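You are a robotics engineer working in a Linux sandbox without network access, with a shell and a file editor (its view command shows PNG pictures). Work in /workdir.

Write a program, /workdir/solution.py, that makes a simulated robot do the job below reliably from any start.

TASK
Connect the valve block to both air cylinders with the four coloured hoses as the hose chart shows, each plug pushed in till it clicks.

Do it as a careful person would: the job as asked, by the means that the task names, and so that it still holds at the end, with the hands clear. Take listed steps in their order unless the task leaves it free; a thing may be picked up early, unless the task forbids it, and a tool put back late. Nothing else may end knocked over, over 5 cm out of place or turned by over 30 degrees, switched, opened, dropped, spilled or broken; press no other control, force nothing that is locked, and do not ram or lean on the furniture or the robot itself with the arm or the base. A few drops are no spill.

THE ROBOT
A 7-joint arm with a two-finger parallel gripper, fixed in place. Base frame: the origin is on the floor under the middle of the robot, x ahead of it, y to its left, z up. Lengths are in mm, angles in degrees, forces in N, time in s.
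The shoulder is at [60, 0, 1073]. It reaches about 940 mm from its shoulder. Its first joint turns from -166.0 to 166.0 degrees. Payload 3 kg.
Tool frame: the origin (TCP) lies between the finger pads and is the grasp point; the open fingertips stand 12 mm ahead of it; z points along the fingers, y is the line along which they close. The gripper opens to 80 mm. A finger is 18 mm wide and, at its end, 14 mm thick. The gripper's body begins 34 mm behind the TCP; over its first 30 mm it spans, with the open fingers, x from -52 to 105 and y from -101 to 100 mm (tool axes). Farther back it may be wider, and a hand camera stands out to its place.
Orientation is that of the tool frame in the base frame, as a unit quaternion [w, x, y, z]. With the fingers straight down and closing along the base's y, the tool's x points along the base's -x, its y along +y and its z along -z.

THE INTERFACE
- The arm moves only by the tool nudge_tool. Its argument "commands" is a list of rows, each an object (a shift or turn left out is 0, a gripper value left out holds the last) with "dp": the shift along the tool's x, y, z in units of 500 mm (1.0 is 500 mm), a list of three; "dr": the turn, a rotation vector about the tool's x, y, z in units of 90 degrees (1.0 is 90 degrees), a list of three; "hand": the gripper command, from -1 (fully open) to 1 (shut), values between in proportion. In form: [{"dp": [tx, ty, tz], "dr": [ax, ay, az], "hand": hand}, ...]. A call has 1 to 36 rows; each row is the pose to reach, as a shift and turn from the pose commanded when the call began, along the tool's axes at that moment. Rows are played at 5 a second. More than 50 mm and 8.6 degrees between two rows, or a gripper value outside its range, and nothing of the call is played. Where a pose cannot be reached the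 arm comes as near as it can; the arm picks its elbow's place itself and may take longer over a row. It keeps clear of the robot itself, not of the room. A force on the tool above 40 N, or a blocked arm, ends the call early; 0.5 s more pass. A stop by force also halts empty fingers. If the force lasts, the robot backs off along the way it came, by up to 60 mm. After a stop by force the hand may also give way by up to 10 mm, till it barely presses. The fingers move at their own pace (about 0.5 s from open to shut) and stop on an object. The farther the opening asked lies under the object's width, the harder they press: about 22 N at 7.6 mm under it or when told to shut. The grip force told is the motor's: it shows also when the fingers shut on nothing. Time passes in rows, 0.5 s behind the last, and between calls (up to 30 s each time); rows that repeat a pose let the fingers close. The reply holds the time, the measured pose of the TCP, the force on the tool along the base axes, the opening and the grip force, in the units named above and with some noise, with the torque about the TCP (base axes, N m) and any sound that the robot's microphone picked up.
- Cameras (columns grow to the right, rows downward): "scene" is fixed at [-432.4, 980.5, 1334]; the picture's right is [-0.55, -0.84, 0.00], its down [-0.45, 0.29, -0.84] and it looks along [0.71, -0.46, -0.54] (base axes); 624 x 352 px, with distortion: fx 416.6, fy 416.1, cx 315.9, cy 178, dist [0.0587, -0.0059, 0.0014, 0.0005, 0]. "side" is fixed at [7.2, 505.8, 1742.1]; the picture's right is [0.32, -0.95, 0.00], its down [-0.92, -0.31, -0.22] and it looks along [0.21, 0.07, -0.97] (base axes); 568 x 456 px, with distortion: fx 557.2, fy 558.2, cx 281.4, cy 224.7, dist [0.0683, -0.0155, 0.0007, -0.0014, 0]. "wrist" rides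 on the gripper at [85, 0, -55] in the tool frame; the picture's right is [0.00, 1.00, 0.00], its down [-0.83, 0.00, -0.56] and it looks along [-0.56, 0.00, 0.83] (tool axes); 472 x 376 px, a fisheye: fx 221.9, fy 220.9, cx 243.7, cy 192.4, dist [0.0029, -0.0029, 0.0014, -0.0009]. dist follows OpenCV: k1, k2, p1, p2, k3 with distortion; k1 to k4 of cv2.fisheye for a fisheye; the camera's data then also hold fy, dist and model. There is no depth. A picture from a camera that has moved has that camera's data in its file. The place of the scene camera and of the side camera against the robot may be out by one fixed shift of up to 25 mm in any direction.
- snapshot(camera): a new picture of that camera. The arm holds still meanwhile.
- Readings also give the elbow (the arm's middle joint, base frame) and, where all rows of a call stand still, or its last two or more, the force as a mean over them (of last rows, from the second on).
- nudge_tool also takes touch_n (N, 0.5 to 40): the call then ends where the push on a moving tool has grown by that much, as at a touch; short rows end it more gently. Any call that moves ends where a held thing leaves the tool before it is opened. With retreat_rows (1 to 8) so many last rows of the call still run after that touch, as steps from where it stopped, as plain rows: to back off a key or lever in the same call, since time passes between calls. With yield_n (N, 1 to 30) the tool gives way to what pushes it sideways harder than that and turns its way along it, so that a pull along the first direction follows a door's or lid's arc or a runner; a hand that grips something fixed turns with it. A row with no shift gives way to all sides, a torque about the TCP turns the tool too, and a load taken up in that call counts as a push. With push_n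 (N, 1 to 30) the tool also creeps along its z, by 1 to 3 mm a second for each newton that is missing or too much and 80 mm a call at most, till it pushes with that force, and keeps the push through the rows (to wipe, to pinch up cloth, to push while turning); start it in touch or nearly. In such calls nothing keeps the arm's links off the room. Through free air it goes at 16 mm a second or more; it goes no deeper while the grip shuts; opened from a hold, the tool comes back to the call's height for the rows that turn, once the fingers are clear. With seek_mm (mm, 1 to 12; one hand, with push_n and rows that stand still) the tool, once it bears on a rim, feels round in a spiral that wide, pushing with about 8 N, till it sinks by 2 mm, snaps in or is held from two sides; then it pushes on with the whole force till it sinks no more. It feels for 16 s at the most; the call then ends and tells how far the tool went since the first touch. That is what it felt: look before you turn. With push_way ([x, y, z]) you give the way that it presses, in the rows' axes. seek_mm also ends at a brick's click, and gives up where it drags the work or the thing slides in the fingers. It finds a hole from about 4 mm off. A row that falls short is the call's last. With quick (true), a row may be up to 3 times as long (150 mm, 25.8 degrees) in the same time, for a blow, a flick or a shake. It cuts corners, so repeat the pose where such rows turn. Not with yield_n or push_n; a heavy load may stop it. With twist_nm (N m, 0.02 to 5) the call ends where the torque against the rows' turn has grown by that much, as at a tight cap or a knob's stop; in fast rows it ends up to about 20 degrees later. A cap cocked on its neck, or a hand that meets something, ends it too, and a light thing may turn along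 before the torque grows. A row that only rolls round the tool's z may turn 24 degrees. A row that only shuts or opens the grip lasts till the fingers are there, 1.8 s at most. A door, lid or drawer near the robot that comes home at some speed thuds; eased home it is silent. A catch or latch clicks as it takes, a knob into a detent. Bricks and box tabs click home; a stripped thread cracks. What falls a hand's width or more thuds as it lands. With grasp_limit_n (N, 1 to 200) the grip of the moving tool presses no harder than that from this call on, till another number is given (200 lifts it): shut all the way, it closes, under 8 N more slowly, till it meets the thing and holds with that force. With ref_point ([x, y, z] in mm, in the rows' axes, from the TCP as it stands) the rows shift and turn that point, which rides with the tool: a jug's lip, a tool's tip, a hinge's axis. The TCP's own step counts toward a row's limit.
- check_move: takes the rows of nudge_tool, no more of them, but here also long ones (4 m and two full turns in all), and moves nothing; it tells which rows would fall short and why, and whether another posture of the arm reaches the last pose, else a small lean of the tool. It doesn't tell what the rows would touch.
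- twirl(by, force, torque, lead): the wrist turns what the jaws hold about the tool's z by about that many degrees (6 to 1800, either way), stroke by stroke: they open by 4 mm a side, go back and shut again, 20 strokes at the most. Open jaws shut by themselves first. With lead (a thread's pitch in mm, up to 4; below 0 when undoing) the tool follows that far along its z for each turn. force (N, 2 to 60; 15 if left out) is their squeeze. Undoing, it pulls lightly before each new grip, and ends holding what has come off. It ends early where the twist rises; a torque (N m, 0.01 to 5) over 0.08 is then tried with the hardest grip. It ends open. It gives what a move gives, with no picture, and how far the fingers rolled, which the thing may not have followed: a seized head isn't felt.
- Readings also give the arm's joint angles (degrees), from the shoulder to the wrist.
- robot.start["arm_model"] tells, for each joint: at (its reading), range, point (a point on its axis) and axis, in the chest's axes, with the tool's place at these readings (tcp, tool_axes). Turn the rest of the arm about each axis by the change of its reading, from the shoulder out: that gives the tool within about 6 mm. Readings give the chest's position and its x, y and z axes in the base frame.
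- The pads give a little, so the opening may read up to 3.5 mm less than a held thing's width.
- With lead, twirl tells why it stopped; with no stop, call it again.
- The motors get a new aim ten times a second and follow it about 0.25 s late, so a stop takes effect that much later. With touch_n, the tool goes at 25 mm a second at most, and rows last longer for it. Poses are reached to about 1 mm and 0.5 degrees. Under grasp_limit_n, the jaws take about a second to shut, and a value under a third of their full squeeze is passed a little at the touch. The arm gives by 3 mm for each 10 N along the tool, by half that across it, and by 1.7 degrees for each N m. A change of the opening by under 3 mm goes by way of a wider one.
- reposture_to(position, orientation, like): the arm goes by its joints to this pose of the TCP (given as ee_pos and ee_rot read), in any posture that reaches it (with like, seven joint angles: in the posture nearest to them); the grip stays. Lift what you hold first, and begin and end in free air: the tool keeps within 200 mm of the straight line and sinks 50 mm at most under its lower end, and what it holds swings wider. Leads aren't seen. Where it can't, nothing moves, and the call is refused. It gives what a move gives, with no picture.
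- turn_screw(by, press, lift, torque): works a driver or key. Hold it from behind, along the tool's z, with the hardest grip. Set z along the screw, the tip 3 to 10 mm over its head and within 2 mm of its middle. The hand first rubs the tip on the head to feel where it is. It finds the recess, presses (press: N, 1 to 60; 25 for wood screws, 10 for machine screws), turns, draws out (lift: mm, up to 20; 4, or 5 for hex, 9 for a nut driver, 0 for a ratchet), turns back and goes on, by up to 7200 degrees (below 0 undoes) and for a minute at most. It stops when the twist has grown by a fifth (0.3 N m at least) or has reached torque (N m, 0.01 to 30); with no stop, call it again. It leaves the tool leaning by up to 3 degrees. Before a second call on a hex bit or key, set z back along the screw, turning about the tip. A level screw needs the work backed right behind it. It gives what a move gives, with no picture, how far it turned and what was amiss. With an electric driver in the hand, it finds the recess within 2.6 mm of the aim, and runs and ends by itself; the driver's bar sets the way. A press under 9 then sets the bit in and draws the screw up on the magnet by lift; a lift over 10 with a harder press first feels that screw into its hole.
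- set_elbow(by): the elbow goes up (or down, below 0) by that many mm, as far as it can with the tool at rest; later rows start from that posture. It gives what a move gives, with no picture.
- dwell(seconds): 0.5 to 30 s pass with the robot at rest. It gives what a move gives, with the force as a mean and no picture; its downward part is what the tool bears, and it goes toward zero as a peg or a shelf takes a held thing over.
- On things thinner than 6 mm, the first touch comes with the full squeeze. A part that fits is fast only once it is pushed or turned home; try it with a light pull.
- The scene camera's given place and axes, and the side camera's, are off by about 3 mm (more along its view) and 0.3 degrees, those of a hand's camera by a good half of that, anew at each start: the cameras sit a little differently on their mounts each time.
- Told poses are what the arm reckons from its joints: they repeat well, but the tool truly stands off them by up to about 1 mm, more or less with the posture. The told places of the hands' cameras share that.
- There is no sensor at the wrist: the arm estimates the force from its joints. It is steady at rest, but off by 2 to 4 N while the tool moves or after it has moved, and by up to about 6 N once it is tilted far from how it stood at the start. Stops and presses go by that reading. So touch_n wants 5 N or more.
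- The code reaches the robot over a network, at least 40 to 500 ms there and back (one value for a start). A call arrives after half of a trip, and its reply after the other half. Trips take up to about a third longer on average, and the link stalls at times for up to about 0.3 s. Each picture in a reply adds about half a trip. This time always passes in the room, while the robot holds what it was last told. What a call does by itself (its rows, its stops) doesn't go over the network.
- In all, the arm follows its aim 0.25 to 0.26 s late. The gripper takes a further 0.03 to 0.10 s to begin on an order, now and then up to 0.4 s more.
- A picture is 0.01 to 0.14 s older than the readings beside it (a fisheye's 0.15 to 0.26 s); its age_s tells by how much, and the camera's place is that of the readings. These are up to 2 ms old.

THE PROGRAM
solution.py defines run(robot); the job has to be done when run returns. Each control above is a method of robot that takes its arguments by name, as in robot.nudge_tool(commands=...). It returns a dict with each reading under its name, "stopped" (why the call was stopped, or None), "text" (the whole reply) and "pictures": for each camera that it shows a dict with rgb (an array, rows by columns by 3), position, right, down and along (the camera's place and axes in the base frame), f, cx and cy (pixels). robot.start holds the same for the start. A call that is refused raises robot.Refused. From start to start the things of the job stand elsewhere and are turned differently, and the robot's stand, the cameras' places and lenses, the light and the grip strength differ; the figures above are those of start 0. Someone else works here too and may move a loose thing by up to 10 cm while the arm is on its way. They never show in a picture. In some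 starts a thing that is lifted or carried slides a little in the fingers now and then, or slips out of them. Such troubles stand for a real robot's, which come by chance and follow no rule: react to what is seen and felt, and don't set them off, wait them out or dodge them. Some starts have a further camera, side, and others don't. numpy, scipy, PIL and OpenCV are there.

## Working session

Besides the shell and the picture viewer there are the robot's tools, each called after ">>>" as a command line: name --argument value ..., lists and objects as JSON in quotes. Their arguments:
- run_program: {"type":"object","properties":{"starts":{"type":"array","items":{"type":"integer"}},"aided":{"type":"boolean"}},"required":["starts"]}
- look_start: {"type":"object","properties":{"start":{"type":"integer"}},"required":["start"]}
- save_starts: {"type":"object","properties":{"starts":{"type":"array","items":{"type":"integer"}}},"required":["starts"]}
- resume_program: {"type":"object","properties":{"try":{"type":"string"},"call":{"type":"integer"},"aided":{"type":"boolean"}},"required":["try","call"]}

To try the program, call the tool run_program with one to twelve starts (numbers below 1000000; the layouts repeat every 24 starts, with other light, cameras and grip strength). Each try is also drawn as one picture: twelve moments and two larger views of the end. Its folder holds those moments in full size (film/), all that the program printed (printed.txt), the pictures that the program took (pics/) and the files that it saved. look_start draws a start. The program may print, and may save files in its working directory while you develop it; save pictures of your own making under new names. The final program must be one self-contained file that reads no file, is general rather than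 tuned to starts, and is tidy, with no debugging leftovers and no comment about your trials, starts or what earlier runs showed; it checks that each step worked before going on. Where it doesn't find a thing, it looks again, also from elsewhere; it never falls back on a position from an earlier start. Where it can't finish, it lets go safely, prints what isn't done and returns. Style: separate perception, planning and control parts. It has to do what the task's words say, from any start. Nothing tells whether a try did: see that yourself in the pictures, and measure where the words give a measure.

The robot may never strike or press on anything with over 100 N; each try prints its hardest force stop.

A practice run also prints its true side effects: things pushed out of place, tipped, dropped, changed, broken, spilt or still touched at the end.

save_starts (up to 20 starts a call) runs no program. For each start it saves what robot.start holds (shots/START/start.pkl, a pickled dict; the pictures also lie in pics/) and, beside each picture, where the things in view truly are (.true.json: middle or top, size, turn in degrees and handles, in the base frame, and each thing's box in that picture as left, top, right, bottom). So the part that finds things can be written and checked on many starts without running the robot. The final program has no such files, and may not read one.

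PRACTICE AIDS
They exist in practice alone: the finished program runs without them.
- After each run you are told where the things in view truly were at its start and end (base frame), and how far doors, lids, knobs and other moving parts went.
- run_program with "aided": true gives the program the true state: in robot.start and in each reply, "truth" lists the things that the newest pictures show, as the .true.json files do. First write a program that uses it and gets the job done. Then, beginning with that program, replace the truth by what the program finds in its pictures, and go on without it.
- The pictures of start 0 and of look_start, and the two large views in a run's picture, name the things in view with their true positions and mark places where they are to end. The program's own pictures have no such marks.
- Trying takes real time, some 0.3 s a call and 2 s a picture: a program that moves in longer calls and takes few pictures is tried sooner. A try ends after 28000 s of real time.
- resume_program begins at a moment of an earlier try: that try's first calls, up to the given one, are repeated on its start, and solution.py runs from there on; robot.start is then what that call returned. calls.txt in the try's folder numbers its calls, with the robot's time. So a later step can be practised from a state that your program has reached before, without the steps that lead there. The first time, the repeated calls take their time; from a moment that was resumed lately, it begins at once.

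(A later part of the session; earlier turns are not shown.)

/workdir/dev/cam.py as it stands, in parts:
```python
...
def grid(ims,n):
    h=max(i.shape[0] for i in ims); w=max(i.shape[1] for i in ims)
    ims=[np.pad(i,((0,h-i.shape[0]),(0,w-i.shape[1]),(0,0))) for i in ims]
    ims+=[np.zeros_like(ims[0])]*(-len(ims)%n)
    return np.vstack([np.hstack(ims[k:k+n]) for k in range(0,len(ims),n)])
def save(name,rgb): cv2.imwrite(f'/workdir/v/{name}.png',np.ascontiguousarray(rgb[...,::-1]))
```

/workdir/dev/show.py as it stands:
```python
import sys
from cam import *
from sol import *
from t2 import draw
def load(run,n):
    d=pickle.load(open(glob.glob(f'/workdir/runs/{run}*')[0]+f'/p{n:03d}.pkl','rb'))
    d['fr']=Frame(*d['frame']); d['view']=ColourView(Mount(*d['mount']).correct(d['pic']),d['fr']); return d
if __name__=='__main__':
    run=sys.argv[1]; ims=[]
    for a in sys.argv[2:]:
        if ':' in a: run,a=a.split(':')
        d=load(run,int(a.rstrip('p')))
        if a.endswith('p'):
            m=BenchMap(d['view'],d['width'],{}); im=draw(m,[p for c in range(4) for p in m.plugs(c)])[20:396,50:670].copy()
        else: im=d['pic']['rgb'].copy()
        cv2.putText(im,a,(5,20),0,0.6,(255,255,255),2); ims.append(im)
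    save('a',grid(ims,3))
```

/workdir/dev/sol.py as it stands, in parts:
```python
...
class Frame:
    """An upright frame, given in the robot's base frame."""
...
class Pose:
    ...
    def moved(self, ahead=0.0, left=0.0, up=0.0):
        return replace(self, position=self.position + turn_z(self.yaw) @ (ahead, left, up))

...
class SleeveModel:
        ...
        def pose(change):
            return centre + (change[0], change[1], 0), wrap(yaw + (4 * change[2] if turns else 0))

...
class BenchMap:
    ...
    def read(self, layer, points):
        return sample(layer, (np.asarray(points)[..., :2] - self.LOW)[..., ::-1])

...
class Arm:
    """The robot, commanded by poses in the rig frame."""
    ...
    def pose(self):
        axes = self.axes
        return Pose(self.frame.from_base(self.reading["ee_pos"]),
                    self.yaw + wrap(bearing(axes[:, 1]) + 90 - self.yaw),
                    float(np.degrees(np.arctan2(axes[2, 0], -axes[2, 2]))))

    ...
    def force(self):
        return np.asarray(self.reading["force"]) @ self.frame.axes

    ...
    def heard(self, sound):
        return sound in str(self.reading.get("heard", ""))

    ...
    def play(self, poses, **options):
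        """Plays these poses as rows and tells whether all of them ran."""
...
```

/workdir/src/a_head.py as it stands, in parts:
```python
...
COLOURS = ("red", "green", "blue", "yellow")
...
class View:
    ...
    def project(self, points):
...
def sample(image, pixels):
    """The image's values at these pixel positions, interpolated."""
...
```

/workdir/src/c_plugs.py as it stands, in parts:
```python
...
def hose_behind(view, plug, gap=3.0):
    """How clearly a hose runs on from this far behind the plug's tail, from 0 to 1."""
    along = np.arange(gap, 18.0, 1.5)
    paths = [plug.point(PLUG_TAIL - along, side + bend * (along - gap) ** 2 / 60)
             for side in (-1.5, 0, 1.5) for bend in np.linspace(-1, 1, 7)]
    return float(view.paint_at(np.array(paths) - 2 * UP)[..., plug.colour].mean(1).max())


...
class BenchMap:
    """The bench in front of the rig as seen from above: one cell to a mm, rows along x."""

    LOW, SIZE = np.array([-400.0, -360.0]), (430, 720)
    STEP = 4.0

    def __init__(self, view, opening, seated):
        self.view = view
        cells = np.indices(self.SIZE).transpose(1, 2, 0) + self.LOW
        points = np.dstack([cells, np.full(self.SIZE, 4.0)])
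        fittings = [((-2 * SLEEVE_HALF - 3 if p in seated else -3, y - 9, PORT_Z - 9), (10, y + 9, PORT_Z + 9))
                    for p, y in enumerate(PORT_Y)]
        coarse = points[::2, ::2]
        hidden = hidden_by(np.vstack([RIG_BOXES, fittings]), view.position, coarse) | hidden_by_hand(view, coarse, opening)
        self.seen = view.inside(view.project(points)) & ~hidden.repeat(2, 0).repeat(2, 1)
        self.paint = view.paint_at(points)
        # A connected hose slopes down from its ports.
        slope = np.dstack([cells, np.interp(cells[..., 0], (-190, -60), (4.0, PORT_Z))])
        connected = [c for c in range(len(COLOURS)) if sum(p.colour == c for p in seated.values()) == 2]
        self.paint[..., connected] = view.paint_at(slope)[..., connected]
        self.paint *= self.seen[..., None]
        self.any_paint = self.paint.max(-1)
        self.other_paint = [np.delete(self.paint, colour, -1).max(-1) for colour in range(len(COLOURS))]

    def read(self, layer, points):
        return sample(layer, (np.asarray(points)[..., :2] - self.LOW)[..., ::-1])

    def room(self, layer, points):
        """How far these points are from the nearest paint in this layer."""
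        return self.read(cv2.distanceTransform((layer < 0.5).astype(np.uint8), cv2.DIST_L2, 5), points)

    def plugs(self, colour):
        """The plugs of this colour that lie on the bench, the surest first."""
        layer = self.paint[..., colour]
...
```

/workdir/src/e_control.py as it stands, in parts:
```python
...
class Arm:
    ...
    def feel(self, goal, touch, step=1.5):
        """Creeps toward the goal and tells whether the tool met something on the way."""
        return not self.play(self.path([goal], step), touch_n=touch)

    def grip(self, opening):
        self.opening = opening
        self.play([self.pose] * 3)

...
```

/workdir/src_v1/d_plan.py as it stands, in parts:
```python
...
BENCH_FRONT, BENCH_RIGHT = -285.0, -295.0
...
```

```bash
cd /workdir; dev/brief.sh 025 | sed 's/ \[repos\]/ R/g'
```

```text
== 025_start24
rig [275.7, 669.4, 739.6] 44.91 mount [1.3, 1.1, 0.6] [ 0.12  
 [refused] [refused] [refused] [refused] [refused] [unreach] R R R R R R R R | p5 0in Yhold196@-240,-106/-110c14 to-53,180/-90 R | p7 0in yellow[-86,218]/-3 h50.4 h49.8 IN | p11 1in yellow[-76,136]/6 h49.9 h49.0 IN | p15 2in Rhold196@-315,128/-71c14 to-53,-120/-90 | p17 2in red[-82,-157]/2 h50.0 h50.6 IN | p21 3in red[-79,-93]/15 h49.7 h48.8 IN | p25 4in Ghold196@-225,101/-99c13 to-54,-109/-70 R | p27 4in green[-89,-86]/15 h50.2 h49.3 IN | p31 5in green[-66,-162]/2 h49.6 h50.9 IN | p35 6in Bhold196@-306,56/-93c14 to-54,130/-70 | p37 6in blue[-74,103]/25 h49.9 h50.0 IN | p41 7in blue[-94,162]/15 h49.1 h48.7 IN | p45 8in inspect 1.0/0.94 2.1/0.98 2.2/0.98 0.7/0.94 0.8/0.93 1.5/0.92 0.8/0.93 0.4/0.94
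== 025_start26
rig [274.1, 669.8, 739.6] 44.98 mount [0.8, 1.6, -1.2] [ 0.07 
 R | p5 0in Yhold196@-267,-246/-88c13 to-83,225/-90 R | p7 0in yellow[-110,194]/4 h49.7 h50.3 IN | p12 1in yellow[-112,260]/53 h50.1 h49.7 IN | p16 2in Rhold196@-316,58/-80c15 to-53,-205/-90 R | p18 2in Rhold196@-274,-203/-91c13 to-53,-220/-90 | p20 2in red[-87,-184]/-6 h51.0 h49.9 IN | p24 3in red[-79,-250]/-42 h50.9 h50.7 IN | p28 4in Bhold196@-243,-6/-112c14 to-68,120/-90 | p30 4in Ghold196@-257,115/-114c14 to-54,-109/-70 | p32 4in green[-88,-91]/15 h50.4 h49.6 IN | p36 5in green[-67,-167]/3 h49.2 h49.8 IN | p40 6in Bhold196@-288,97/-82c12 to-54,109/-110 | p42 6in up1.3 Bhold196@-261,183/-109c14 to-54,120/-70 | p44 6in blue[-70,77]/21 h52.3 h52.1 MISS h52.6 MISS h52.3 MISS to-165,0/0 !! the plug didn't go into A | p50 6in blue[-93,136]/13 h50.8 h49.9 IN | p54 7in blue[-124,-1]/-32 h49.6 h50.3 IN | p58 8in R inspect 0.9/0.93 1.7/0.98 2.0/0.98 0.5/0.94 0.4/0.92 1.2/0.92 1.4/0.93 0.4/0.94
== 025_start33
rig [416.0, 669.9, 739.8] 44.92 mount [0.3, -0.1, 4.9] [ 0.11 
 R | p5 0in Yhold196@-269,-282/-73c12 to-54,30/-70 | p7 0in yellow[-101,63]/15 h50.0 h49.3 IN | p11 1in yellow[-95,-71]/-36 h49.0 h48.4 IN | p15 2in up-6.8 Rhold196@-336,190/-87c17 to-53,-200/-90 | p17 2in red[-79,-172]/-8 h51.1 h50.4 IN | p21 3in red[-87,-250]/-42 h50.2 h49.2 IN | p25 4in Bhold196@-285,-146/-62c11 to-69,120/-70 | p27 4in Ghold196@-236,-1/-62c11 to-54,-109/-70 | p29 4in Bhold196@-282,58/-73c12 to-54,109/-110 | p31 4in blue[-86,112]/-5 h51.0 h50.3 IN | p35 5in blue[-62,161]/-2 h49.2 h49.7 IN | p39 6in Ghold196@-260,-184/-63c11 to-54,-114/-70 | p41 6in green[-98,-74]/23 h50.2 h50.0 IN | p45 7in green[-67,-158]/7 h50.7 h49.6 IN | p49 8in inspect 0.7/0.93 1.6/0.97 1.5/0.98 0.2/0.93 1.0/0.93 1.0/0.92 0.9/0.93 -0.1/0.94
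== 025_start36
rig [308.1, 636.3, 740.0] 45.02 mount [-0.9, 0.8, 0.0] [0.13 0
 R | p5 0in Yhold196@-270,-283/-68c12 to-53,225/-90 R | p7 0in yellow[-81,188]/3 h51.5 h50.0 IN | p11 1in yellow[-85,251]/22 h51.9 h51.4 IN | p16 2in up-7.1 Rhold196@-338,212/-108c18 to-53,-175/-90 R | p18 2in red[-89,-234]/-5 h49.5 h49.7 IN | p22 3in red[-79,-127]/5 h50.7 h49.7 IN | p26 4in Bhold196@-289,-15/-96c13 to-68,130/-90 | p28 4in !! a finger came down on something Ghold228@-239,57/-46c23 | p30 4in Ghold224@-241,112/41c26 to-54,-114/-70 | p32 4in Bhold196@-319,124/-105c16 to-54,125/-70 | p34 4in blue[-72,88]/24 h52.3 h52.2 MISS h52.7 MISS h52.4 MISS to-165,0/0 !! the plug didn't go into A | p40 4in blue[-88,133]/7 h49.3 h49.7 IN | p44 5in blue[-120,-3]/-28 h53.3 h51.8 MISS h52.6 MISS h52.2 MISS to-165,0/0 !! the plug didn't go into A R | p50 5in blue[-124,-0]/-26 h53.0 h52.5 MISS h52.7 MISS h52.6 MISS to-195,20/0 !! the plug didn't go into A | p56 5in blue[-153,18]/-33 h52.9 h52.6 IN | p60 6in Ghold196@-279,-156/-107c13 to-54,-125/-110 | p62 6in green[-65,-66]/-12 h51.0 h50.6 IN | p66 7in green[-92,-139]/-4 h49.7 h50.4 IN | p70 8in R inspect 0.6/0.94 2.3/0.98 2.2/0.98 0.7/0.94 0.7/0.93 1.7/0.92 1.7/0.93 0.6/0.94
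== 025_start37
rig [667.6, 329.8, 739.7] 0.03 mount [0.3, 1.6, -1.1] [ 0.17 -
 R | p5 0in Bhold196@-278,3/-110c14 to-53,-25/-90 | p7 0in blue[-82,-11]/-13 h50.9 h47.4 to-145,15/0 !! the plug slid in the fingers | p11 0in blue[-111,14]/1 h48.6 h48.9 IN | p16 1in blue[-89,-53]/-40 h49.6 h49.1 IN | p21 2in Rhold196@-242,252/-93c13 to-53,-105/-90 R | p24 2in red[-83,-60]/-1 h50.1 h48.8 IN | p29 3in red[-80,-141]/-16 h50.1 h49.0 IN R | p34 4in Yhold196@-241,-234/-96c13 to-83,235/-90 R | p37 4in yellow[-109,212]/7 h48.5 h49.0 IN | p42 5in yellow[-112,267]/55 h49.6 h48.5 IN | p47 6in Ghold196@-286,104/-89c13 to-54,-114/-70 R | p49 6in green[-88,-105]/9 h49.6 h49.6 IN | p53 7in green[-67,-151]/9 h50.2 h49.3 IN | p57 8in inspect 0.3/0.93 2.1/0.98 2.1/0.98 0.8/0.93 0.3/0.93 0.6/0.92 0.8/0.93 0.6/0.94
== 025_start38
rig [344.8, 599.3, 739.7] 44.92 mount [-0.1, 1.1, -2.8] [ 0.05
 R | p5 0in Yhold196@-282,-242/-57c11 to-53,120/-90 | p7 0in yellow[-82,162]/-3 h50.7 h49.6 IN | p11 1in yellow[-78,84]/-20 h50.1 h50.7 IN R | p15 2in !! the fingers can't get at the red hose | p16 2in Bhold196@-227,-91/-97c13 to-54,130/-70 | p18 2in blue[-61,71]/12 h52.6 h52.1 IN | p22 3in blue[-89,136]/1 h49.3 h49.1 IN | p26 4in !! a finger came down on something Rhold196@-201,376/-91c13 R | p28 4in Ghold196@-320,-108/-79c15 to-53,-100/-90 | p30 4in green[-82,-64]/-7 h49.0 h50.2 IN | p34 5in green[-83,-151]/-4 h50.3 h49.8 IN | p38 6in !! a finger came down on something Rhold196@-201,377/-89c13 R | p40 6in Rhold180@-197,360/-99c19 to-53,-225/-90 R | p42 6in Rhold196@-278,-209/-108c14 to-53,-240/-90 | p44 6in red[-87,-207]/-8 h49.9 h51.2 IN | p48 7in red[-83,-269]/-50 h50.3 h49.5 IN | p52 8in inspect -0.8/0.93 0.9/0.97 1.3/0.98 -0.5/0.93 0.5/0.92 0.4/0.92 0.4/0.92 -0.1/0.94
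== 025_start39
rig [416.5, 599.0, 739.9] 45.02 mount [-0.3, -0.8, -1.7] [ 0.0
 R | p5 0in !! a finger came down on something Rhold128@-247,211/30c41 | p7 0in Bhold208@-241,-64/-98c18 to-53,40/-90 | p9 0in blue[-105,96]/-4 h53.3 h51.5 IN | p13 1in blue[-75,23]/-3 h52.1 h52.2 IN | p17 2in !! a finger came down on something Rhold268@-244,213/30c57 | p19 2in Yhold196@-312,-97/-119c16 to-53,-25/-90 | p21 2in yellow[-85,21]/-2 h52.4 h53.6 IN | p25 3in yellow[-85,-31]/-49 Yhold-22@-85,-31/-49c0 to-130,10/0 | p27 3in yellow[-97,7]/-30 h53.4 h51.2 IN | p33 4in Rhold64@-188,234/26c66 to-53,-120/-90 | p35 4in Rhold196@-246,-19/6c13 to-53,-135/-90 | p37 4in red[-84,-181]/-0 h52.0 h50.9 IN | p41 5in red[-98,-117]/-24 h51.7 h51.5 IN | p45 6in Ghold196@-189,279/-52c11 !! the green hose isn't where it was | p47 6in Ghold192@-203,293/-13c13 !! the green hose isn't where it was | p49 6in !! a finger came down on something Ghold180@-180,266/-63c17 | p51 6in Ghold196@-222,235/-110c14 to-54,-125/-110 R | p53 6in Ghold196@-240,-23/28c14 to-54,-120/-110 | p55 6in green[-71,-89]/-25 h50.0 h50.1 IN | p59 7in green[-101,-158]/-19 h52.7 h52.5 IN | p63 8in inspect 0.1/0.95 1.8/0.98 1.9/0.99 -0.2/0.94 0.7/0.94 0.5/0.92 0.8/0.94 0.2/0.94
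== 025_start40
rig [380.3, 635.7, 739.6] 45.08 mount [0.3, -1.3, -0.2] [ 0.06
 R | p5 0in Rhold196@-236,324/-119c14 to-53,-115/-90 R | p7 0in Yhold196@-282,-272/-80c12 to-53,215/-90 | p9 0in yellow[-80,169]/-2 h52.0 h51.7 IN | p13 1in yellow[-82,235]/41 h51.9 h50.9 IN | p17 2in Rhold196@-272,-111/-92c13 to-53,-200/-90 | p19 2in red[-87,-147]/0 h51.2 h51.3 IN | p23 3in red[-77,-224]/-35 h53.2 h52.0 IN | p28 4in Ghold232@-247,11/-110c28 to-53,-115/-90 R | p31 4in Bhold196@-286,13/-111c14 to-54,125/-70 | p33 4in Ghold196@-269,-169/-39c11 to-54,-99/-70 | p35 4in green[-85,-90]/12 h51.8 h52.4 IN | p39 5in green[-69,-145]/10 h52.4 h52.0 IN | p43 6in Bhold196@-260,52/-67c12 to-54,125/-70 | p45 6in Bhold196@-260,50/-65c11 to-54,114/-110 | p47 6in blue[-87,101]/-12 h53.0 h52.5 IN | p51 7in blue[-65,151]/-4 h52.3 h53.0 IN | p55 8in inspect 0.5/0.94 2.2/0.99 3.2/0.98 1.6/0.93 0.3/0.93 0.9/0.93 0.0/0.93 -0.1/0.94
```

View /workdir/runs/025_start36/film.png

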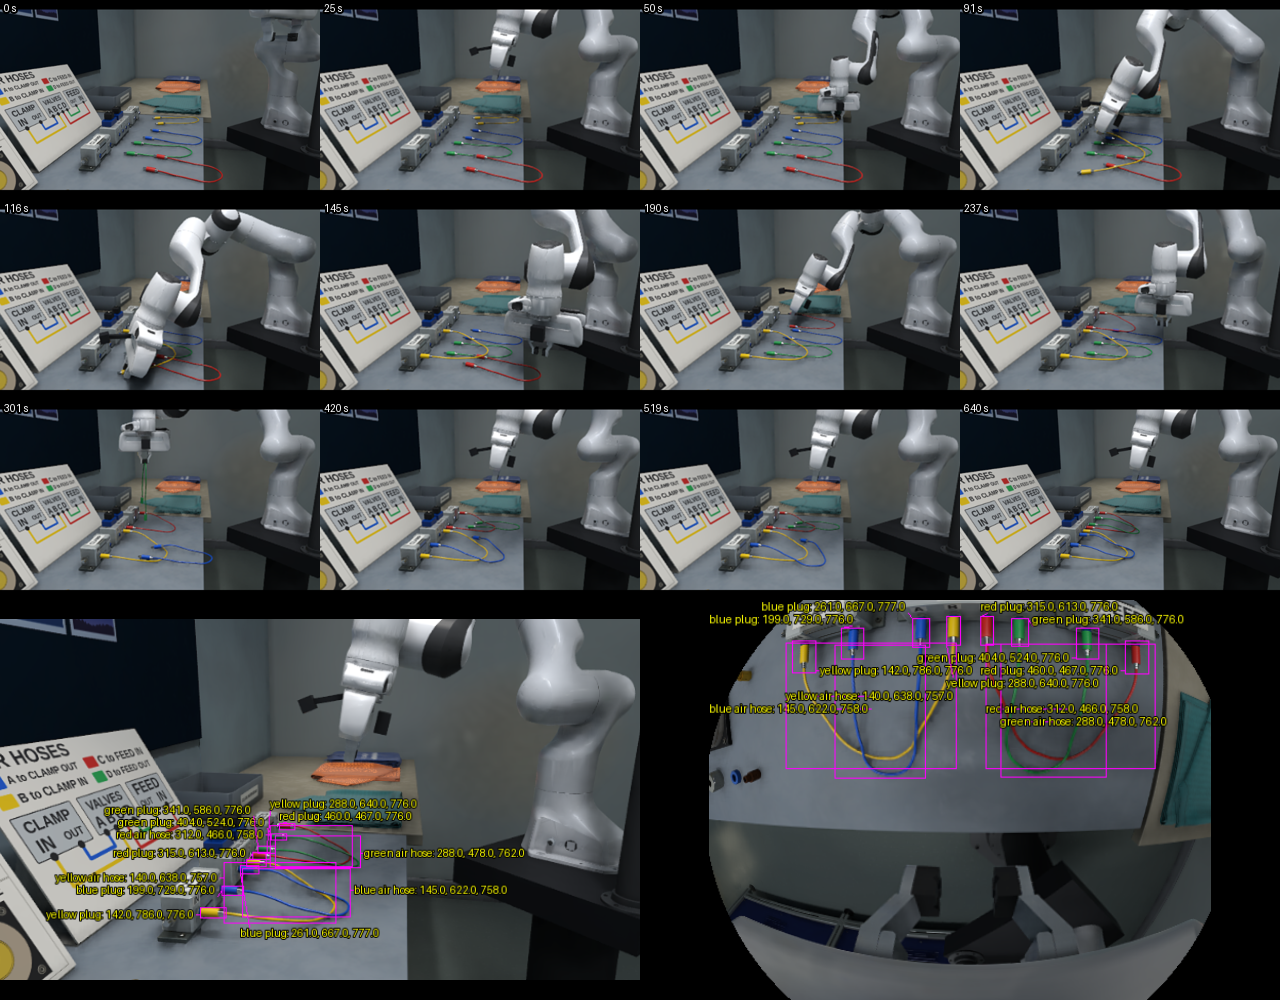

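```bash
cd /workdir/dev; python3 show.py 025_start36 35 36 37 45 46 47 51 52 53 57 58 59; grep -A19 "pic 45" ../runs/025_start36/log.txt | cut -c1-150; grep -A8 "pic 59" ../runs/025_start36/log.txt | cut -c1-150;  grep -A8 "pic 37" ../runs/025_start36/log.txt | cut -c1-150
```

```text
  #239 pic 45
look_at([blue[-122.2, -3.9]/-28/f0.96]) -> [_ blue[-120.9, -3.9]/-28/f0.98]
  #241 t426 nudge 4 P[-124.1, -1.6, 46.6]/-28/25 F[0, -2, 3] w21.5 q[39, 38, 37, 121, -83, 41, -58]  
  #242 t427 nudge 3 P[-123.8, -2.4, 31.4]/-28/25 F[1, -1, 2] w21.5 q[39, 40, 36, 120, -85, 40, -57]  
  #243 t430 nudge 8 P[-123.6, -2.6, 16.4]/-27/25 F[2, -1, 2] w21.5 q[40, 43, 35, 119, -87, 40, -55]  
  #244 t431 nudge 3 P[-123.6, -2.5, 16.4]/-27/25 F[2, -1, 2] w11.9 q[40, 43, 35, 119, -87, 40, -55]  
take([P[-124.0, -2.3, 16.1]/-28/25 22.00 13.00]) -> 0.29
  #245 pic 46
look_in_hand([2 9.89]) -> [_ blue[-122.7, -0.5]/-27/f0.93 -53.38]
  #246 t434 nudge 11 P[-69.4, 56.9, 46.7]/0/25 F[3, 0, 2] w11.9 q[40, 48, 38, 110, -88, 33, -85]  
  #247 pic 47
look_in_hand([2 9.89]) -> [_ blue[-69.1, 59.2]/0/f0.89 -51.82]
aim([_ blue[-69.1, 59.2]/0/f0.89 2]) -> P[-24.3, 55.3, 45.9]/0/25
  #248 t436 nudge 5 P[-31.8, 55.7, 45.6]/-0/25 F[2, -1, 1] w11.9 q[40, 51, 37, 103, -84, 34, -92]  
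  #249 t440 nudge 17 P[-20.2, 55.9, 46.1]/-0/25 F[0, -2, 4] w11.9 q[40, 52, 37, 101, -83, 35, -94]  stopped in row 13: the force on the tool changed b
push_in([P[-24.3, 55.3, 45.9]/0/25]) -> False
  #250 t441 nudge 6 P[-69.0, 56.3, 45.2]/0/25 F[1, -1, 1] w11.9 q[40, 48, 37, 109, -87, 33, -86]  
  #251 pic 48
look_in_hand([2 9.89]) -> [_ blue[-68.2, 58.4]/0/f0.89 -52.64]
aim([_ blue[-68.2, 58.4]/0/f0.89 2]) -> P[-24.8, 55.3, 45.9]/0/25
  #307 pic 59
look_in_hand([2 9.39]) -> [_ blue[-68.1, 59.1]/-0/f0.89 -52.69]
aim([_ blue[-68.1, 59.1]/-0/f0.89 2]) -> P[-24.8, 54.9, 45.4]/0/25
  #308 t535 nudge 5 P[-32.0, 55.2, 45.4]/0/25 F[1, -1, 2] w11.9 q[37, 53, 40, 103, -86, 36, -92]  
  #309 t539 nudge 17 P[-16.4, 55.4, 45.4]/-0/25 F[0, -1, 2] w11.9 q[38, 54, 40, 100, -85, 36, -94] snap stopped in row 17: the force on the tool chang
push_in([P[-24.8, 54.9, 45.4]/0/25]) -> True
  #310 t540 nudge 2 P[-16.4, 55.4, 45.4]/-0/25 F[0, 0, 1] w11.9 q[38, 54, 40, 100, -85, 36, -94]  
  #311 t541 nudge 3 P[-16.0, 54.9, 44.6]/0/25 F[2, -1, 2] w23.8 q[38, 54, 40, 100, -85, 36, -94]  
  #312 t543 nudge 6 P[-41.4, 55.4, 119.8]/-0/25 F[0, -2, 2] w23.8 q[33, 43, 45, 109, -78, 38, -97]  
  #200 pic 37
look_in_hand([2 8.89]) -> [_ blue[-68.2, 58.9]/0/f0.93 -52.26]
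aim([_ blue[-68.2, 58.9]/0/f0.93 2]) -> P[-24.9, 55.2, 44.9]/0/25
  #201 t363 nudge 5 P[-31.5, 54.5, 45.1]/-0/25 F[0, -1, 1] w11.9 q[34, 55, 44, 103, -89, 39, -91]  
  #202 t366 nudge 17 P[-21.6, 55.4, 46.1]/0/25 F[-1, -1, 6] w11.9 q[35, 56, 44, 101, -88, 39, -93]  stopped in row 13: the force on the tool changed b
push_in([P[-24.9, 55.2, 44.9]/0/25]) -> False
  #203 t368 nudge 6 P[-69.2, 56.9, 43.8]/0/25 F[2, -2, 1] w11.9 q[34, 51, 44, 109, -91, 38, -86]  
  #204 pic 38
look_in_hand([2 8.89]) -> [_ blue[-68.4, 58.9]/0/f0.92 -52.76]
```

View /workdir/v/a.png

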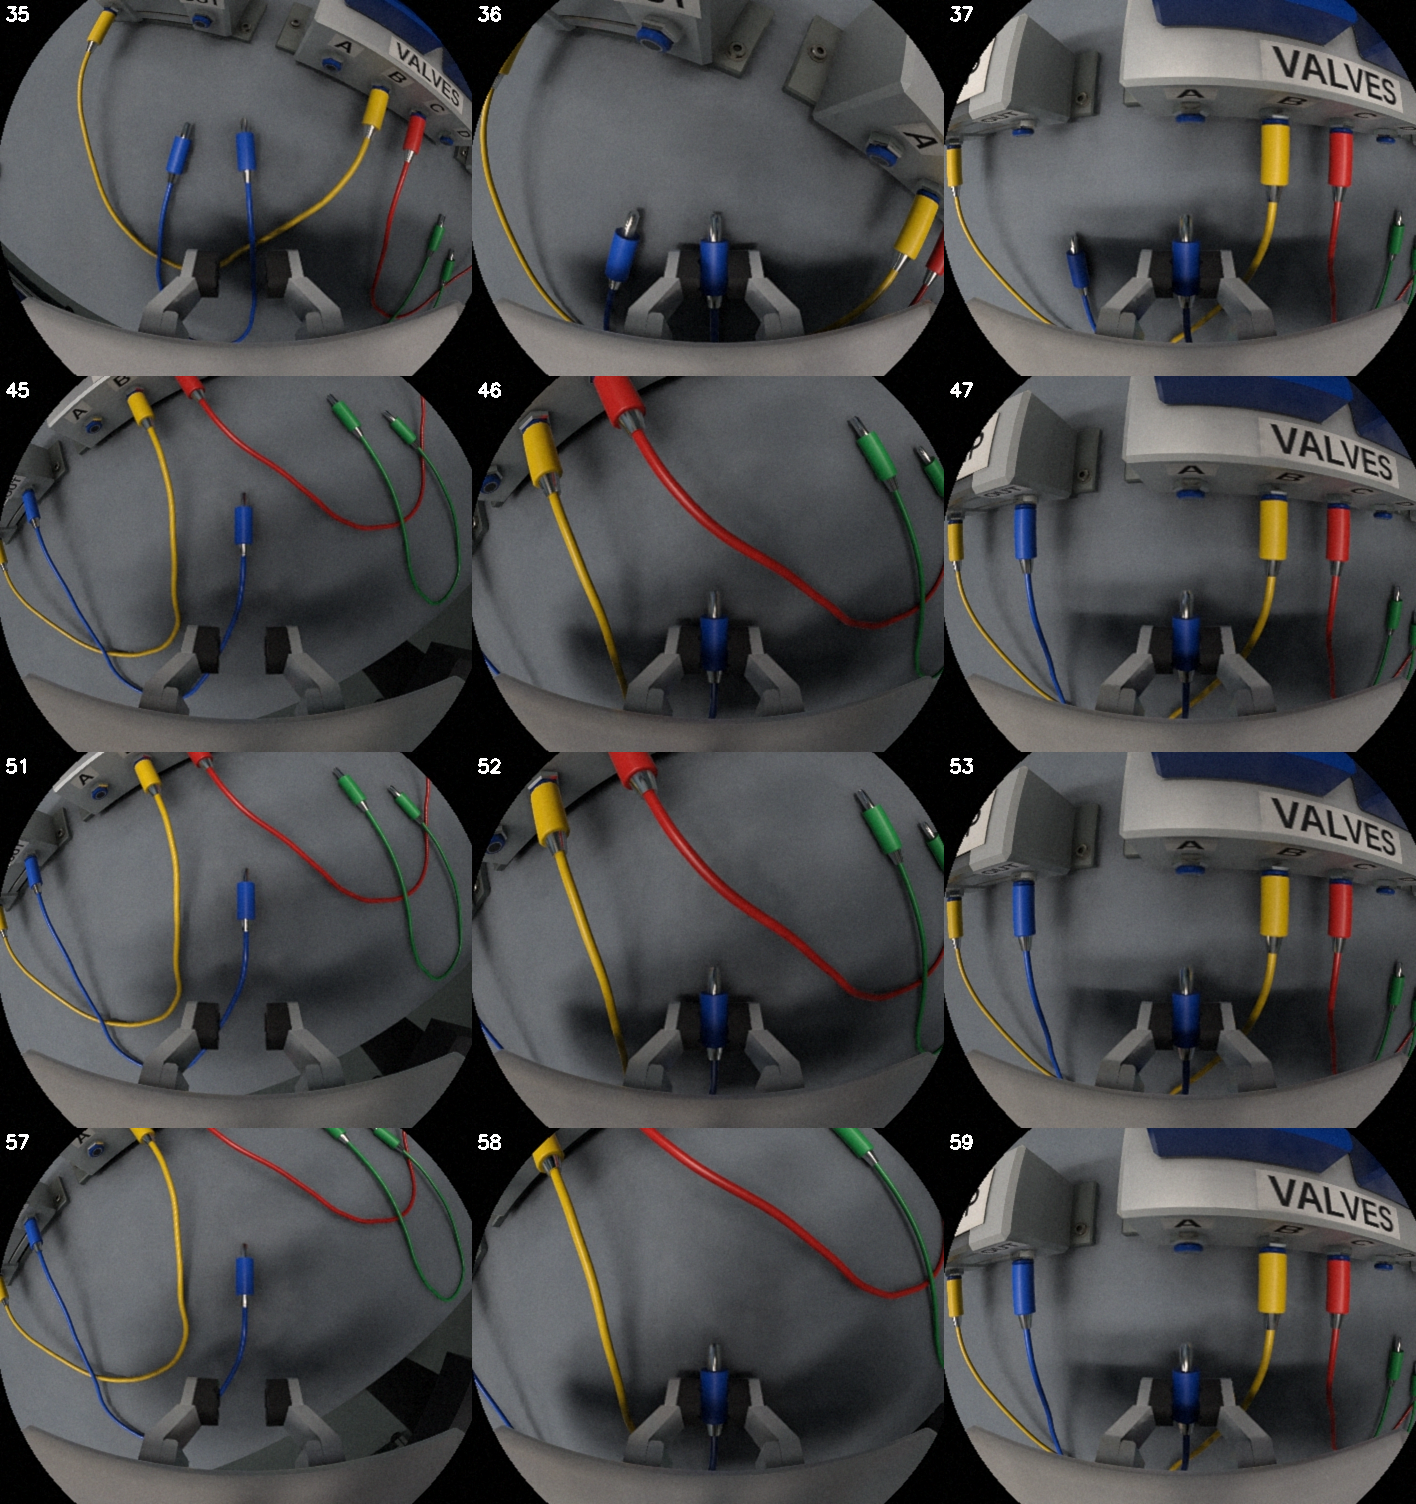

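```bash
cd /workdir; cat > dev/pushes.py <<'P'
import re,glob,sys,numpy as np
rows=[]
for run in sorted(glob.glob('/workdir/runs/'+sys.argv[1]+'*')):
    L=open(run+'/log.txt').read().split('\n')
    for i,l in enumerate(L):
        if l.startswith('push_in') and '->' in l:
            aim=np.array(eval(re.search(r'P(\[.*?\])',l)[1])); m=re.search(r'P(\[.*?\])/(\S+)/(\S+) F(\[.*?\]).*q(\[.*?\])',L[i-1])
            pre=np.array(eval(re.search(r'P(\[.*?\])',L[i-2])[1]))
            a=next(x for x in L[i:0:-1] if x.startswith('aim')); port=int(re.search(r' (\d)\]\)',a)[1])
            h=next(x for x in L[i:0:-1] if x.startswith('look_in_hand'))
            rows.append((port,run[-7:],'IN' if 'True' in l else 'MISS',aim.round(1).tolist(),(pre-aim)[1:].round(1).tolist(),(np.array(eval(m[1]))-aim).round(1).tolist(),m[4],h.split('[')[1].split()[1][:4],h.split()[-1][1:5]))
for r in sorted(rows,key=lambda r:r[0]):
    if len(sys.argv)<3 or str(r[0]) in sys.argv[2]: print(*r)
P
python3 dev/pushes.py 025 25
```

```text
2 start24 IN [-26.5, 57.8, 45.2] [0.6, -0.2] [9.1, 0.4, 0.3] [-1, 0, 0] 9.19 50.0
2 start26 MISS [-24.5, 57.1, 45.4] [-0.4, 0.3] [2.9, 0.3, 1.3] [-3, 1, 0] 9.39 52.1
2 start26 MISS [-23.6, 57.2, 47.9] [0.2, -0.2] [2.0, 0.0, -1.2] [-3, 1, -5] 9.39 52.6
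2 start26 MISS [-24.4, 57.1, 42.9] [0.2, 0.2] [-2.2, 0.6, 2.9] [-5, -2, 3] 9.39 52.3
2 start26 IN [-26.6, 57.3, 45.4] [-0.7, 0.7] [8.5, -0.1, 0.0] [-5, 0, -3] 9.39 50.3
2 start33 IN [-26.7, 57.4, 45.7] [-0.1, 0.2] [9.6, 0.1, 0.0] [1, 1, -2] 9.69 50.3
2 start36 MISS [-24.9, 55.2, 44.9] [-0.7, 0.2] [3.3, 0.2, 1.2] [-1, -1, 6] 8.89 52.2
2 start36 MISS [-24.8, 55.2, 47.4] [-0.9, -0.3] [3.4, 0.2, -1.2] [0, -2, 0] 8.89 52.7
2 start36 MISS [-24.6, 55.7, 42.4] [-0.2, 0.3] [-3.5, 0.2, -0.1] [-2, -2, 4] 8.89 52.4
2 start36 MISS [-24.3, 55.3, 45.9] [0.4, -0.3] [4.1, 0.6, 0.2] [0, -2, 4] 9.89 51.8
2 start36 MISS [-24.8, 55.3, 48.4] [0.1, 0.4] [4.3, 0.3, -1.3] [-1, -2, -2] 9.89 52.6
2 start36 MISS [-24.5, 55.5, 43.4] [0.6, 0.0] [-3.3, 0.6, 0.2] [-2, 0, 3] 9.89 52.2
2 start36 MISS [-24.3, 55.1, 45.3] [0.3, 0.1] [3.0, 0.4, 1.1] [0, -3, 4] 9.29 52.5
2 start36 MISS [-24.7, 55.4, 47.8] [-0.4, -0.1] [3.8, 0.5, -1.0] [1, -1, 1] 9.29 52.7
2 start36 MISS [-24.4, 55.6, 42.8] [-0.1, 0.1] [-3.1, 0.3, 0.8] [0, 1, 3] 9.29 52.6
2 start36 IN [-24.8, 54.9, 45.4] [0.3, 0.0] [8.4, 0.5, 0.0] [0, -1, 2] 9.39 52.6
2 start37 IN [-27.5, 57.6, 46.0] [-0.6, 0.0] [10.1, -0.3, 0.3] [-1, -1, -1] 9.99 49.1
2 start38 IN [-24.9, 57.3, 45.4] [-0.4, -0.6] [8.7, 0.0, -1.0] [0, 1, -1] 9.40 52.1
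2 start39 IN [-26.7, 57.8, 45.8] [-0.1, 0.2] [8.9, -0.1, 0.2] [0, -1, 1] 9.79 52.2
2 start40 IN [-26.4, 56.6, 46.1] [0.0, -0.3] [8.7, 0.0, -0.2] [1, -1, 1] 10.0 52.5
5 start24 IN [-27.9, -56.5, 45.9] [0.3, -0.4] [9.9, 0.6, 0.1] [-1, -1, -1] 9.89 49.3
5 start26 IN [-26.3, -56.7, 45.5] [-0.3, 0.3] [9.1, 0.1, -0.2] [-4, 1, -3] 9.49 49.6
5 start33 IN [-27.2, -56.9, 45.8] [0.4, 0.0] [9.9, 0.1, -0.1] [2, -1, -3] 9.79 50.0
5 start36 IN [-26.2, -58.6, 45.9] [-1.2, 0.1] [9.2, 0.1, 0.4] [0, 0, 1] 9.89 50.6
5 start37 IN [-26.7, -56.2, 45.8] [-0.4, 0.4] [9.5, -0.4, 0.3] [-2, -1, -1] 9.79 49.6
5 start38 IN [-27.2, -56.9, 45.7] [-0.5, 0.2] [9.4, 0.1, 0.2] [0, 1, 0] 9.70 50.2
5 start39 IN [-28.9, -56.0, 45.8] [0.0, 0.6] [8.9, 0.0, -0.6] [0, -1, 0] 9.79 50.1
5 start40 IN [-27.2, -57.2, 45.4] [-0.6, 0.0] [8.8, 0.0, 0.0] [-1, 0, 0] 9.39 52.4
```

```bash
cd /workdir; sed -n 245,251p runs/025_start36/calls.txt | cut -c1-200; cat dev/sol.py > solution.py; cat >> solution.py <<'P'

def run(robot):
    arm = Arm(robot); arm.frame = Frame(np.array([308.1, 636.3, 740.0]), 45.02); arm.opening = 0.0
    p0 = arm.pose
    print(p0.position.round(1), arm.force.round(1))
    for k in range(12):
        arm.play([arm.pose.moved(ahead=1.0)] * 3) if False else None
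        goal = p0.moved(ahead=1.2 * (k + 1))
        arm.play([goal] * 3)
        print(k, arm.pose.position.round(1), round(arm.pose.tilt, 1), arm.force.round(1), arm.reading.get("heard"), arm.reading["stopped"])
        if arm.heard("snap") or arm.force[0] < -32: break
P
```

```text
245 431.0 s snapshot
246 434.1 s nudge_tool
247 434.3 s snapshot
248 436.1 s nudge_tool
249 439.5 s nudge_tool
250 441.4 s nudge_tool
251 441.6 s snapshot
```

>>> resume_program --try "025_start36" --call 249

```text
start 36: the program ran to its end; ended at 445 s after 4 calls; force stops 0; side effects: ah blue hose b is still touched; picture: runs/026_start36/film.png
truly, at the start (base frame, mm): red air hose middle [-26.0, 590.0, 742.0]; red plug middle [45.0, 690.0, 746.0], turned -55.0 degrees; red plug middle [93.0, 622.0, 746.0], turned -55.0 degrees; green air hose middle [120.0, 572.0, 743.0]; green plug middle [168.0, 688.0, 746.0], turned -45.0 degrees; green plug middle [227.0, 628.0, 746.0], turned -45.0 degrees; blue air hose middle [177.0, 467.0, 743.0]; blue plug middle [244.0, 571.0, 746.0], turned -53.0 degrees; blue plug middle [295.0, 504.0, 746.0], turned -53.0 degrees; yellow air hose middle [346.0, 314.0, 743.0]; yellow plug middle [356.0, 437.0, 746.0], turned -25.0 degrees; yellow plug middle [433.0, 402.0, 746.0], turned -25.0 degrees
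truly, at the end (base frame, mm): red air hose middle [316.0, 464.0, 756.0]; red plug middle [315.0, 613.0, 776.0], turned -45.0 degrees; red plug middle [460.0, 467.0, 776.0], turned -45.0 degrees; green air hose middle [283.0, 377.0, 746.0]; green plug middle [366.0, 436.0, 747.0], turned 156.0 degrees; green plug middle [346.0, 494.0, 747.0], turned 142.0 degrees; blue air hose middle [145.0, 622.0, 759.0]; blue plug middle [199.0, 729.0, 776.0], turned -45.0 degrees; blue plug middle [260.0, 667.0, 778.0], turned -47.0 degrees; yellow air hose middle [140.0, 638.0, 758.0]; yellow plug middle [142.0, 786.0, 776.0], turned -45.0 degrees; yellow plug middle [288.0, 640.0, 776.0], turned -45.0 degrees; hose chart middle [433.0, 860.0, 873.0], turned -46.0 degrees; new collet middle [28.0, 919.0, 759.0], turned -45.0 degrees; worn collet middle [-106.0, 785.0, 759.0], turned -45.0 degrees
[-20.5  56.   46.4] [ 0.1 -1.8  3.9]
0 [-20.5  55.7  46.3] 24.9 [-2.6 -2.9  4.3] None None
1 [-20.5  56.   46.3] 25.0 [-11.4  -3.5   5.7] None None
2 [-20.1  56.1  46.4] 24.7 [-19.   -6.6   7.7] None None
3 [-16.4  55.9  46.1] 24.7 [-21.8  -7.5   6.3] snap None
```

```bash
cd /workdir; grep -n -A8 "def push_in" src/e_control.py; grep -n "touch=22" src/*.py; cd dev; python3 show.py 025_start39 5 6 17 45 46 49 025_start38:15 26 27
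```

```text
433:    def push_in(self, mouth):
434-        """Pushes the held plug in from this pose and tells whether it clicked."""
435-        arm = self.arm
436-        arm.go(mouth.moved(ahead=-7), step=12)
437-        arm.feel(mouth.moved(ahead=18), touch=22)
438-        return arm.heard("snap")
439-
440-    def let_go_at_port(self, port):
441-        arm = self.arm
src/e_control.py:437:        arm.feel(mouth.moved(ahead=18), touch=22)
src/e_control.py:465:        if not arm.feel(grip.moved(ahead=22), touch=22):
```

View /workdir/v/a.png

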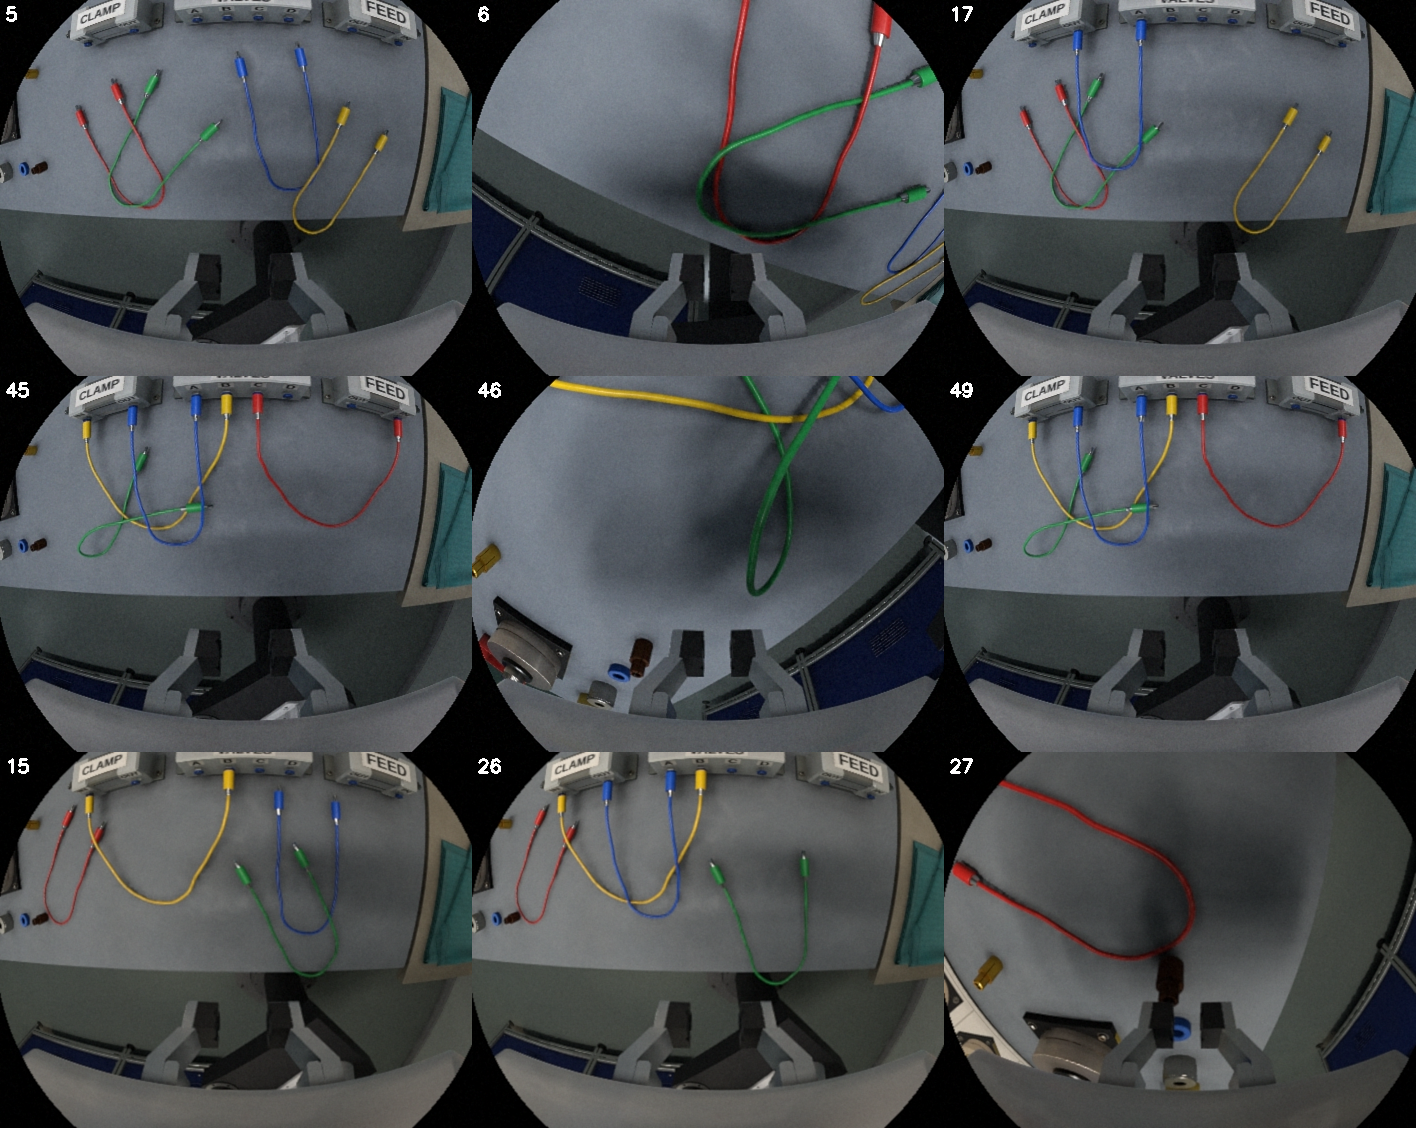

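```bash
cd /workdir && python3 - <<'P'
def sub(path, old, new):
    s=open(path).read()
    assert s.count(old)==1, (path, old[:60], s.count(old))
    open(path,'w').write(s.replace(old,new))
C='src/c_plugs.py'; D='src/d_plan.py'; E='src/e_control.py'
sub(E,'''        arm.feel(mouth.moved(ahead=18), touch=22)
        return arm.heard("snap")
''','''        arm.feel(mouth.moved(ahead=18), touch=22)
        if not arm.heard("snap") and arm.pose.position[0] > mouth.position[0] + 1:
            # The tip has entered and has drawn the hand into line: push on from there.
            arm.feel(replace(mouth, position=arm.pose.position).moved(ahead=17), touch=28, step=1.0)
        return arm.heard("snap")
''')
sub(E,'''arm.feel(grip.moved(ahead=22), touch=22):''','''arm.feel(grip.moved(ahead=26), touch=28, step=1.0):''')
sub(C,'np.array([-400.0, -360.0]), (430, 720)','np.array([-400.0, -380.0]), (430, 840)')
sub(C,'''        self.other_paint = [np.delete(self.paint, colour, -1).max(-1) for colour in range(len(COLOURS))]
''','''        self.other_paint = [np.delete(self.paint, colour, -1).max(-1) for colour in range(len(COLOURS))]
        on_bench = self.seen & (cells > (BENCH_FRONT + 10, BENCH_RIGHT + 10)).all(-1) & (cells[..., 0] < -10)
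        self.lumps = self.find_lumps(sample(view.rgb, view.project(points))) * on_bench

    @staticmethod
    def find_lumps(rgb):
        """Where something thicker than a hose stands out from the bench."""
        contrast = np.abs(np.log((rgb + 8.0) / (cv2.medianBlur(rgb, 71) + 8.0))).max(-1)
        disc = cv2.getStructuringElement(cv2.MORPH_ELLIPSE, (11, 11))
        return cv2.morphologyEx((contrast > 0.45).astype(np.float32), cv2.MORPH_OPEN, disc)
''')
P
dev/build.sh; cd dev; cat > t15.py <<'P'
from show import *
import time
ims=[]
for run,n in (('025_start38',15),('025_start38',27),('025_start39',5),('025_start39',45),('025_start37',22),('025_start37',38),('025_start24',5),('025_start33',15),('025_start40',28)):
    d=load(run,n); v=d['view']; t=time.time(); b=BenchMap(v,d['width'],{}); t=time.time()-t
    cells=np.indices(b.SIZE).transpose(1,2,0)+b.LOW
    im=sample(v.rgb,v.project(np.dstack([cells,np.full(b.SIZE,4.)]))).copy()
    e=(b.lumps>0.5).astype(np.uint8); im[(cv2.dilate(e,np.ones((3,3)))-e)>0]=(255,0,255)
    pl=[p for c in range(4) for p in b.plugs(c)]
    print(run,n,round(t,2),' '.join(f'{COLOURS[p.colour][0]}{p.centre[0]:.0f},{p.centre[1]:.0f}/{p.fit:.2f}/{hose_behind(v,p):.1f}' for p in pl))
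    ims.append(cv2.resize(im[::-1,::-1].copy(),None,fx=.75,fy=.75))
save('a',grid(ims,3))
P
python3 t15.py
```

```text
025_start38 15 0.31 r-15,298/0.88/1.0 r-189,405/0.75/0.9 r-62,229/0.75/0.0 g-142,0/0.93/0.7 g-115,-81/0.91/0.7 g-301,-114/0.65/0.4 b-32,-47/0.90/1.0 b-37,-131/0.90/1.0 y-2,247/0.93/0.9 y-2,21/0.84/1.0 y-189,407/0.92/0.4
025_start38 27 0.29 r-183,415/0.63/0.7 y51,427/0.75/1.0 y-188,415/0.63/0.1
025_start39 5 0.28 r-80,191/0.88/1.0 r-110,269/0.87/1.0 r-190,412/0.92/0.8 r-269,157/0.58/0.0 g-79,131/0.93/0.7 g-154,49/0.91/0.6 b-44,-78/0.94/0.9 b-63,3/0.94/0.8 y-124,-146/0.93/1.0 y-159,-220/0.91/1.0 y-190,410/0.91/0.5 y-308,-94/0.74/0.5 y-307,-145/0.60/0.6
025_start39 45 0.29 r-2,-248/0.91/1.0 r-2,-20/0.90/1.0 r-191,415/0.91/0.5 g-151,67/0.77/0.7 g-78,147/0.86/0.1 b-1,161/0.92/0.9 b-1,63/0.91/0.9 y-3,248/0.93/1.0 y-3,21/0.85/1.0 y-190,410/0.94/0.5
025_start37 22 0.29 r-44,223/0.73/1.0 r-49,306/0.74/0.1 y56,453/0.59/1.0
025_start37 38 0.28 r-198,425/0.84/0.9 g-93,65/0.96/0.9 g-93,149/0.93/0.5 b14,130/0.78/0.7 y-110,212/0.98/1.0 y-117,268/0.98/1.0 y-198,425/0.85/0.9 y-190,406/0.81/0.8 y-272,203/0.56/1.0
025_start24 5 0.3 r-120,168/0.91/1.0 r-152,245/0.90/1.0 r-189,409/0.94/0.7 r-304,120/0.60/0.0 g-29,91/0.92/0.8 g-50,10/0.92/0.7 b-128,-30/0.97/1.0 b-120,78/0.96/0.9 y-44,-115/0.91/1.0 y-65,-196/0.90/1.0 y-189,408/0.93/0.3
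025_start33 15 0.28 r-147,234/0.92/0.9 r-150,151/0.93/0.8 r-190,411/0.95/0.7 r-323,167/0.71/0.2 g-73,113/0.87/0.6 g-41,36/0.85/0.2 b-138,-12/0.94/1.0 b-99,-100/0.92/1.0 b-288,-120/0.56/0.0 y-1,249/0.92/0.9 y-1,21/0.84/1.0 y-189,410/0.94/0.3
025_start40 28 0.29 r-150,-178/0.60/1.0 r-194,415/0.81/0.1 r-158,-76/0.55/1.0 r-2,-45/0.74/0.0 g-109,120/0.94/1.0 g-62,52/0.94/1.0 b-124,-108/0.85/1.0 b-78,-37/0.76/1.0 b-156,-86/0.55/0.7 y2,230/0.87/1.0 y2,-4/0.78/1.0 y-193,415/0.81/0.1 y2,404/0.75/0.0
```

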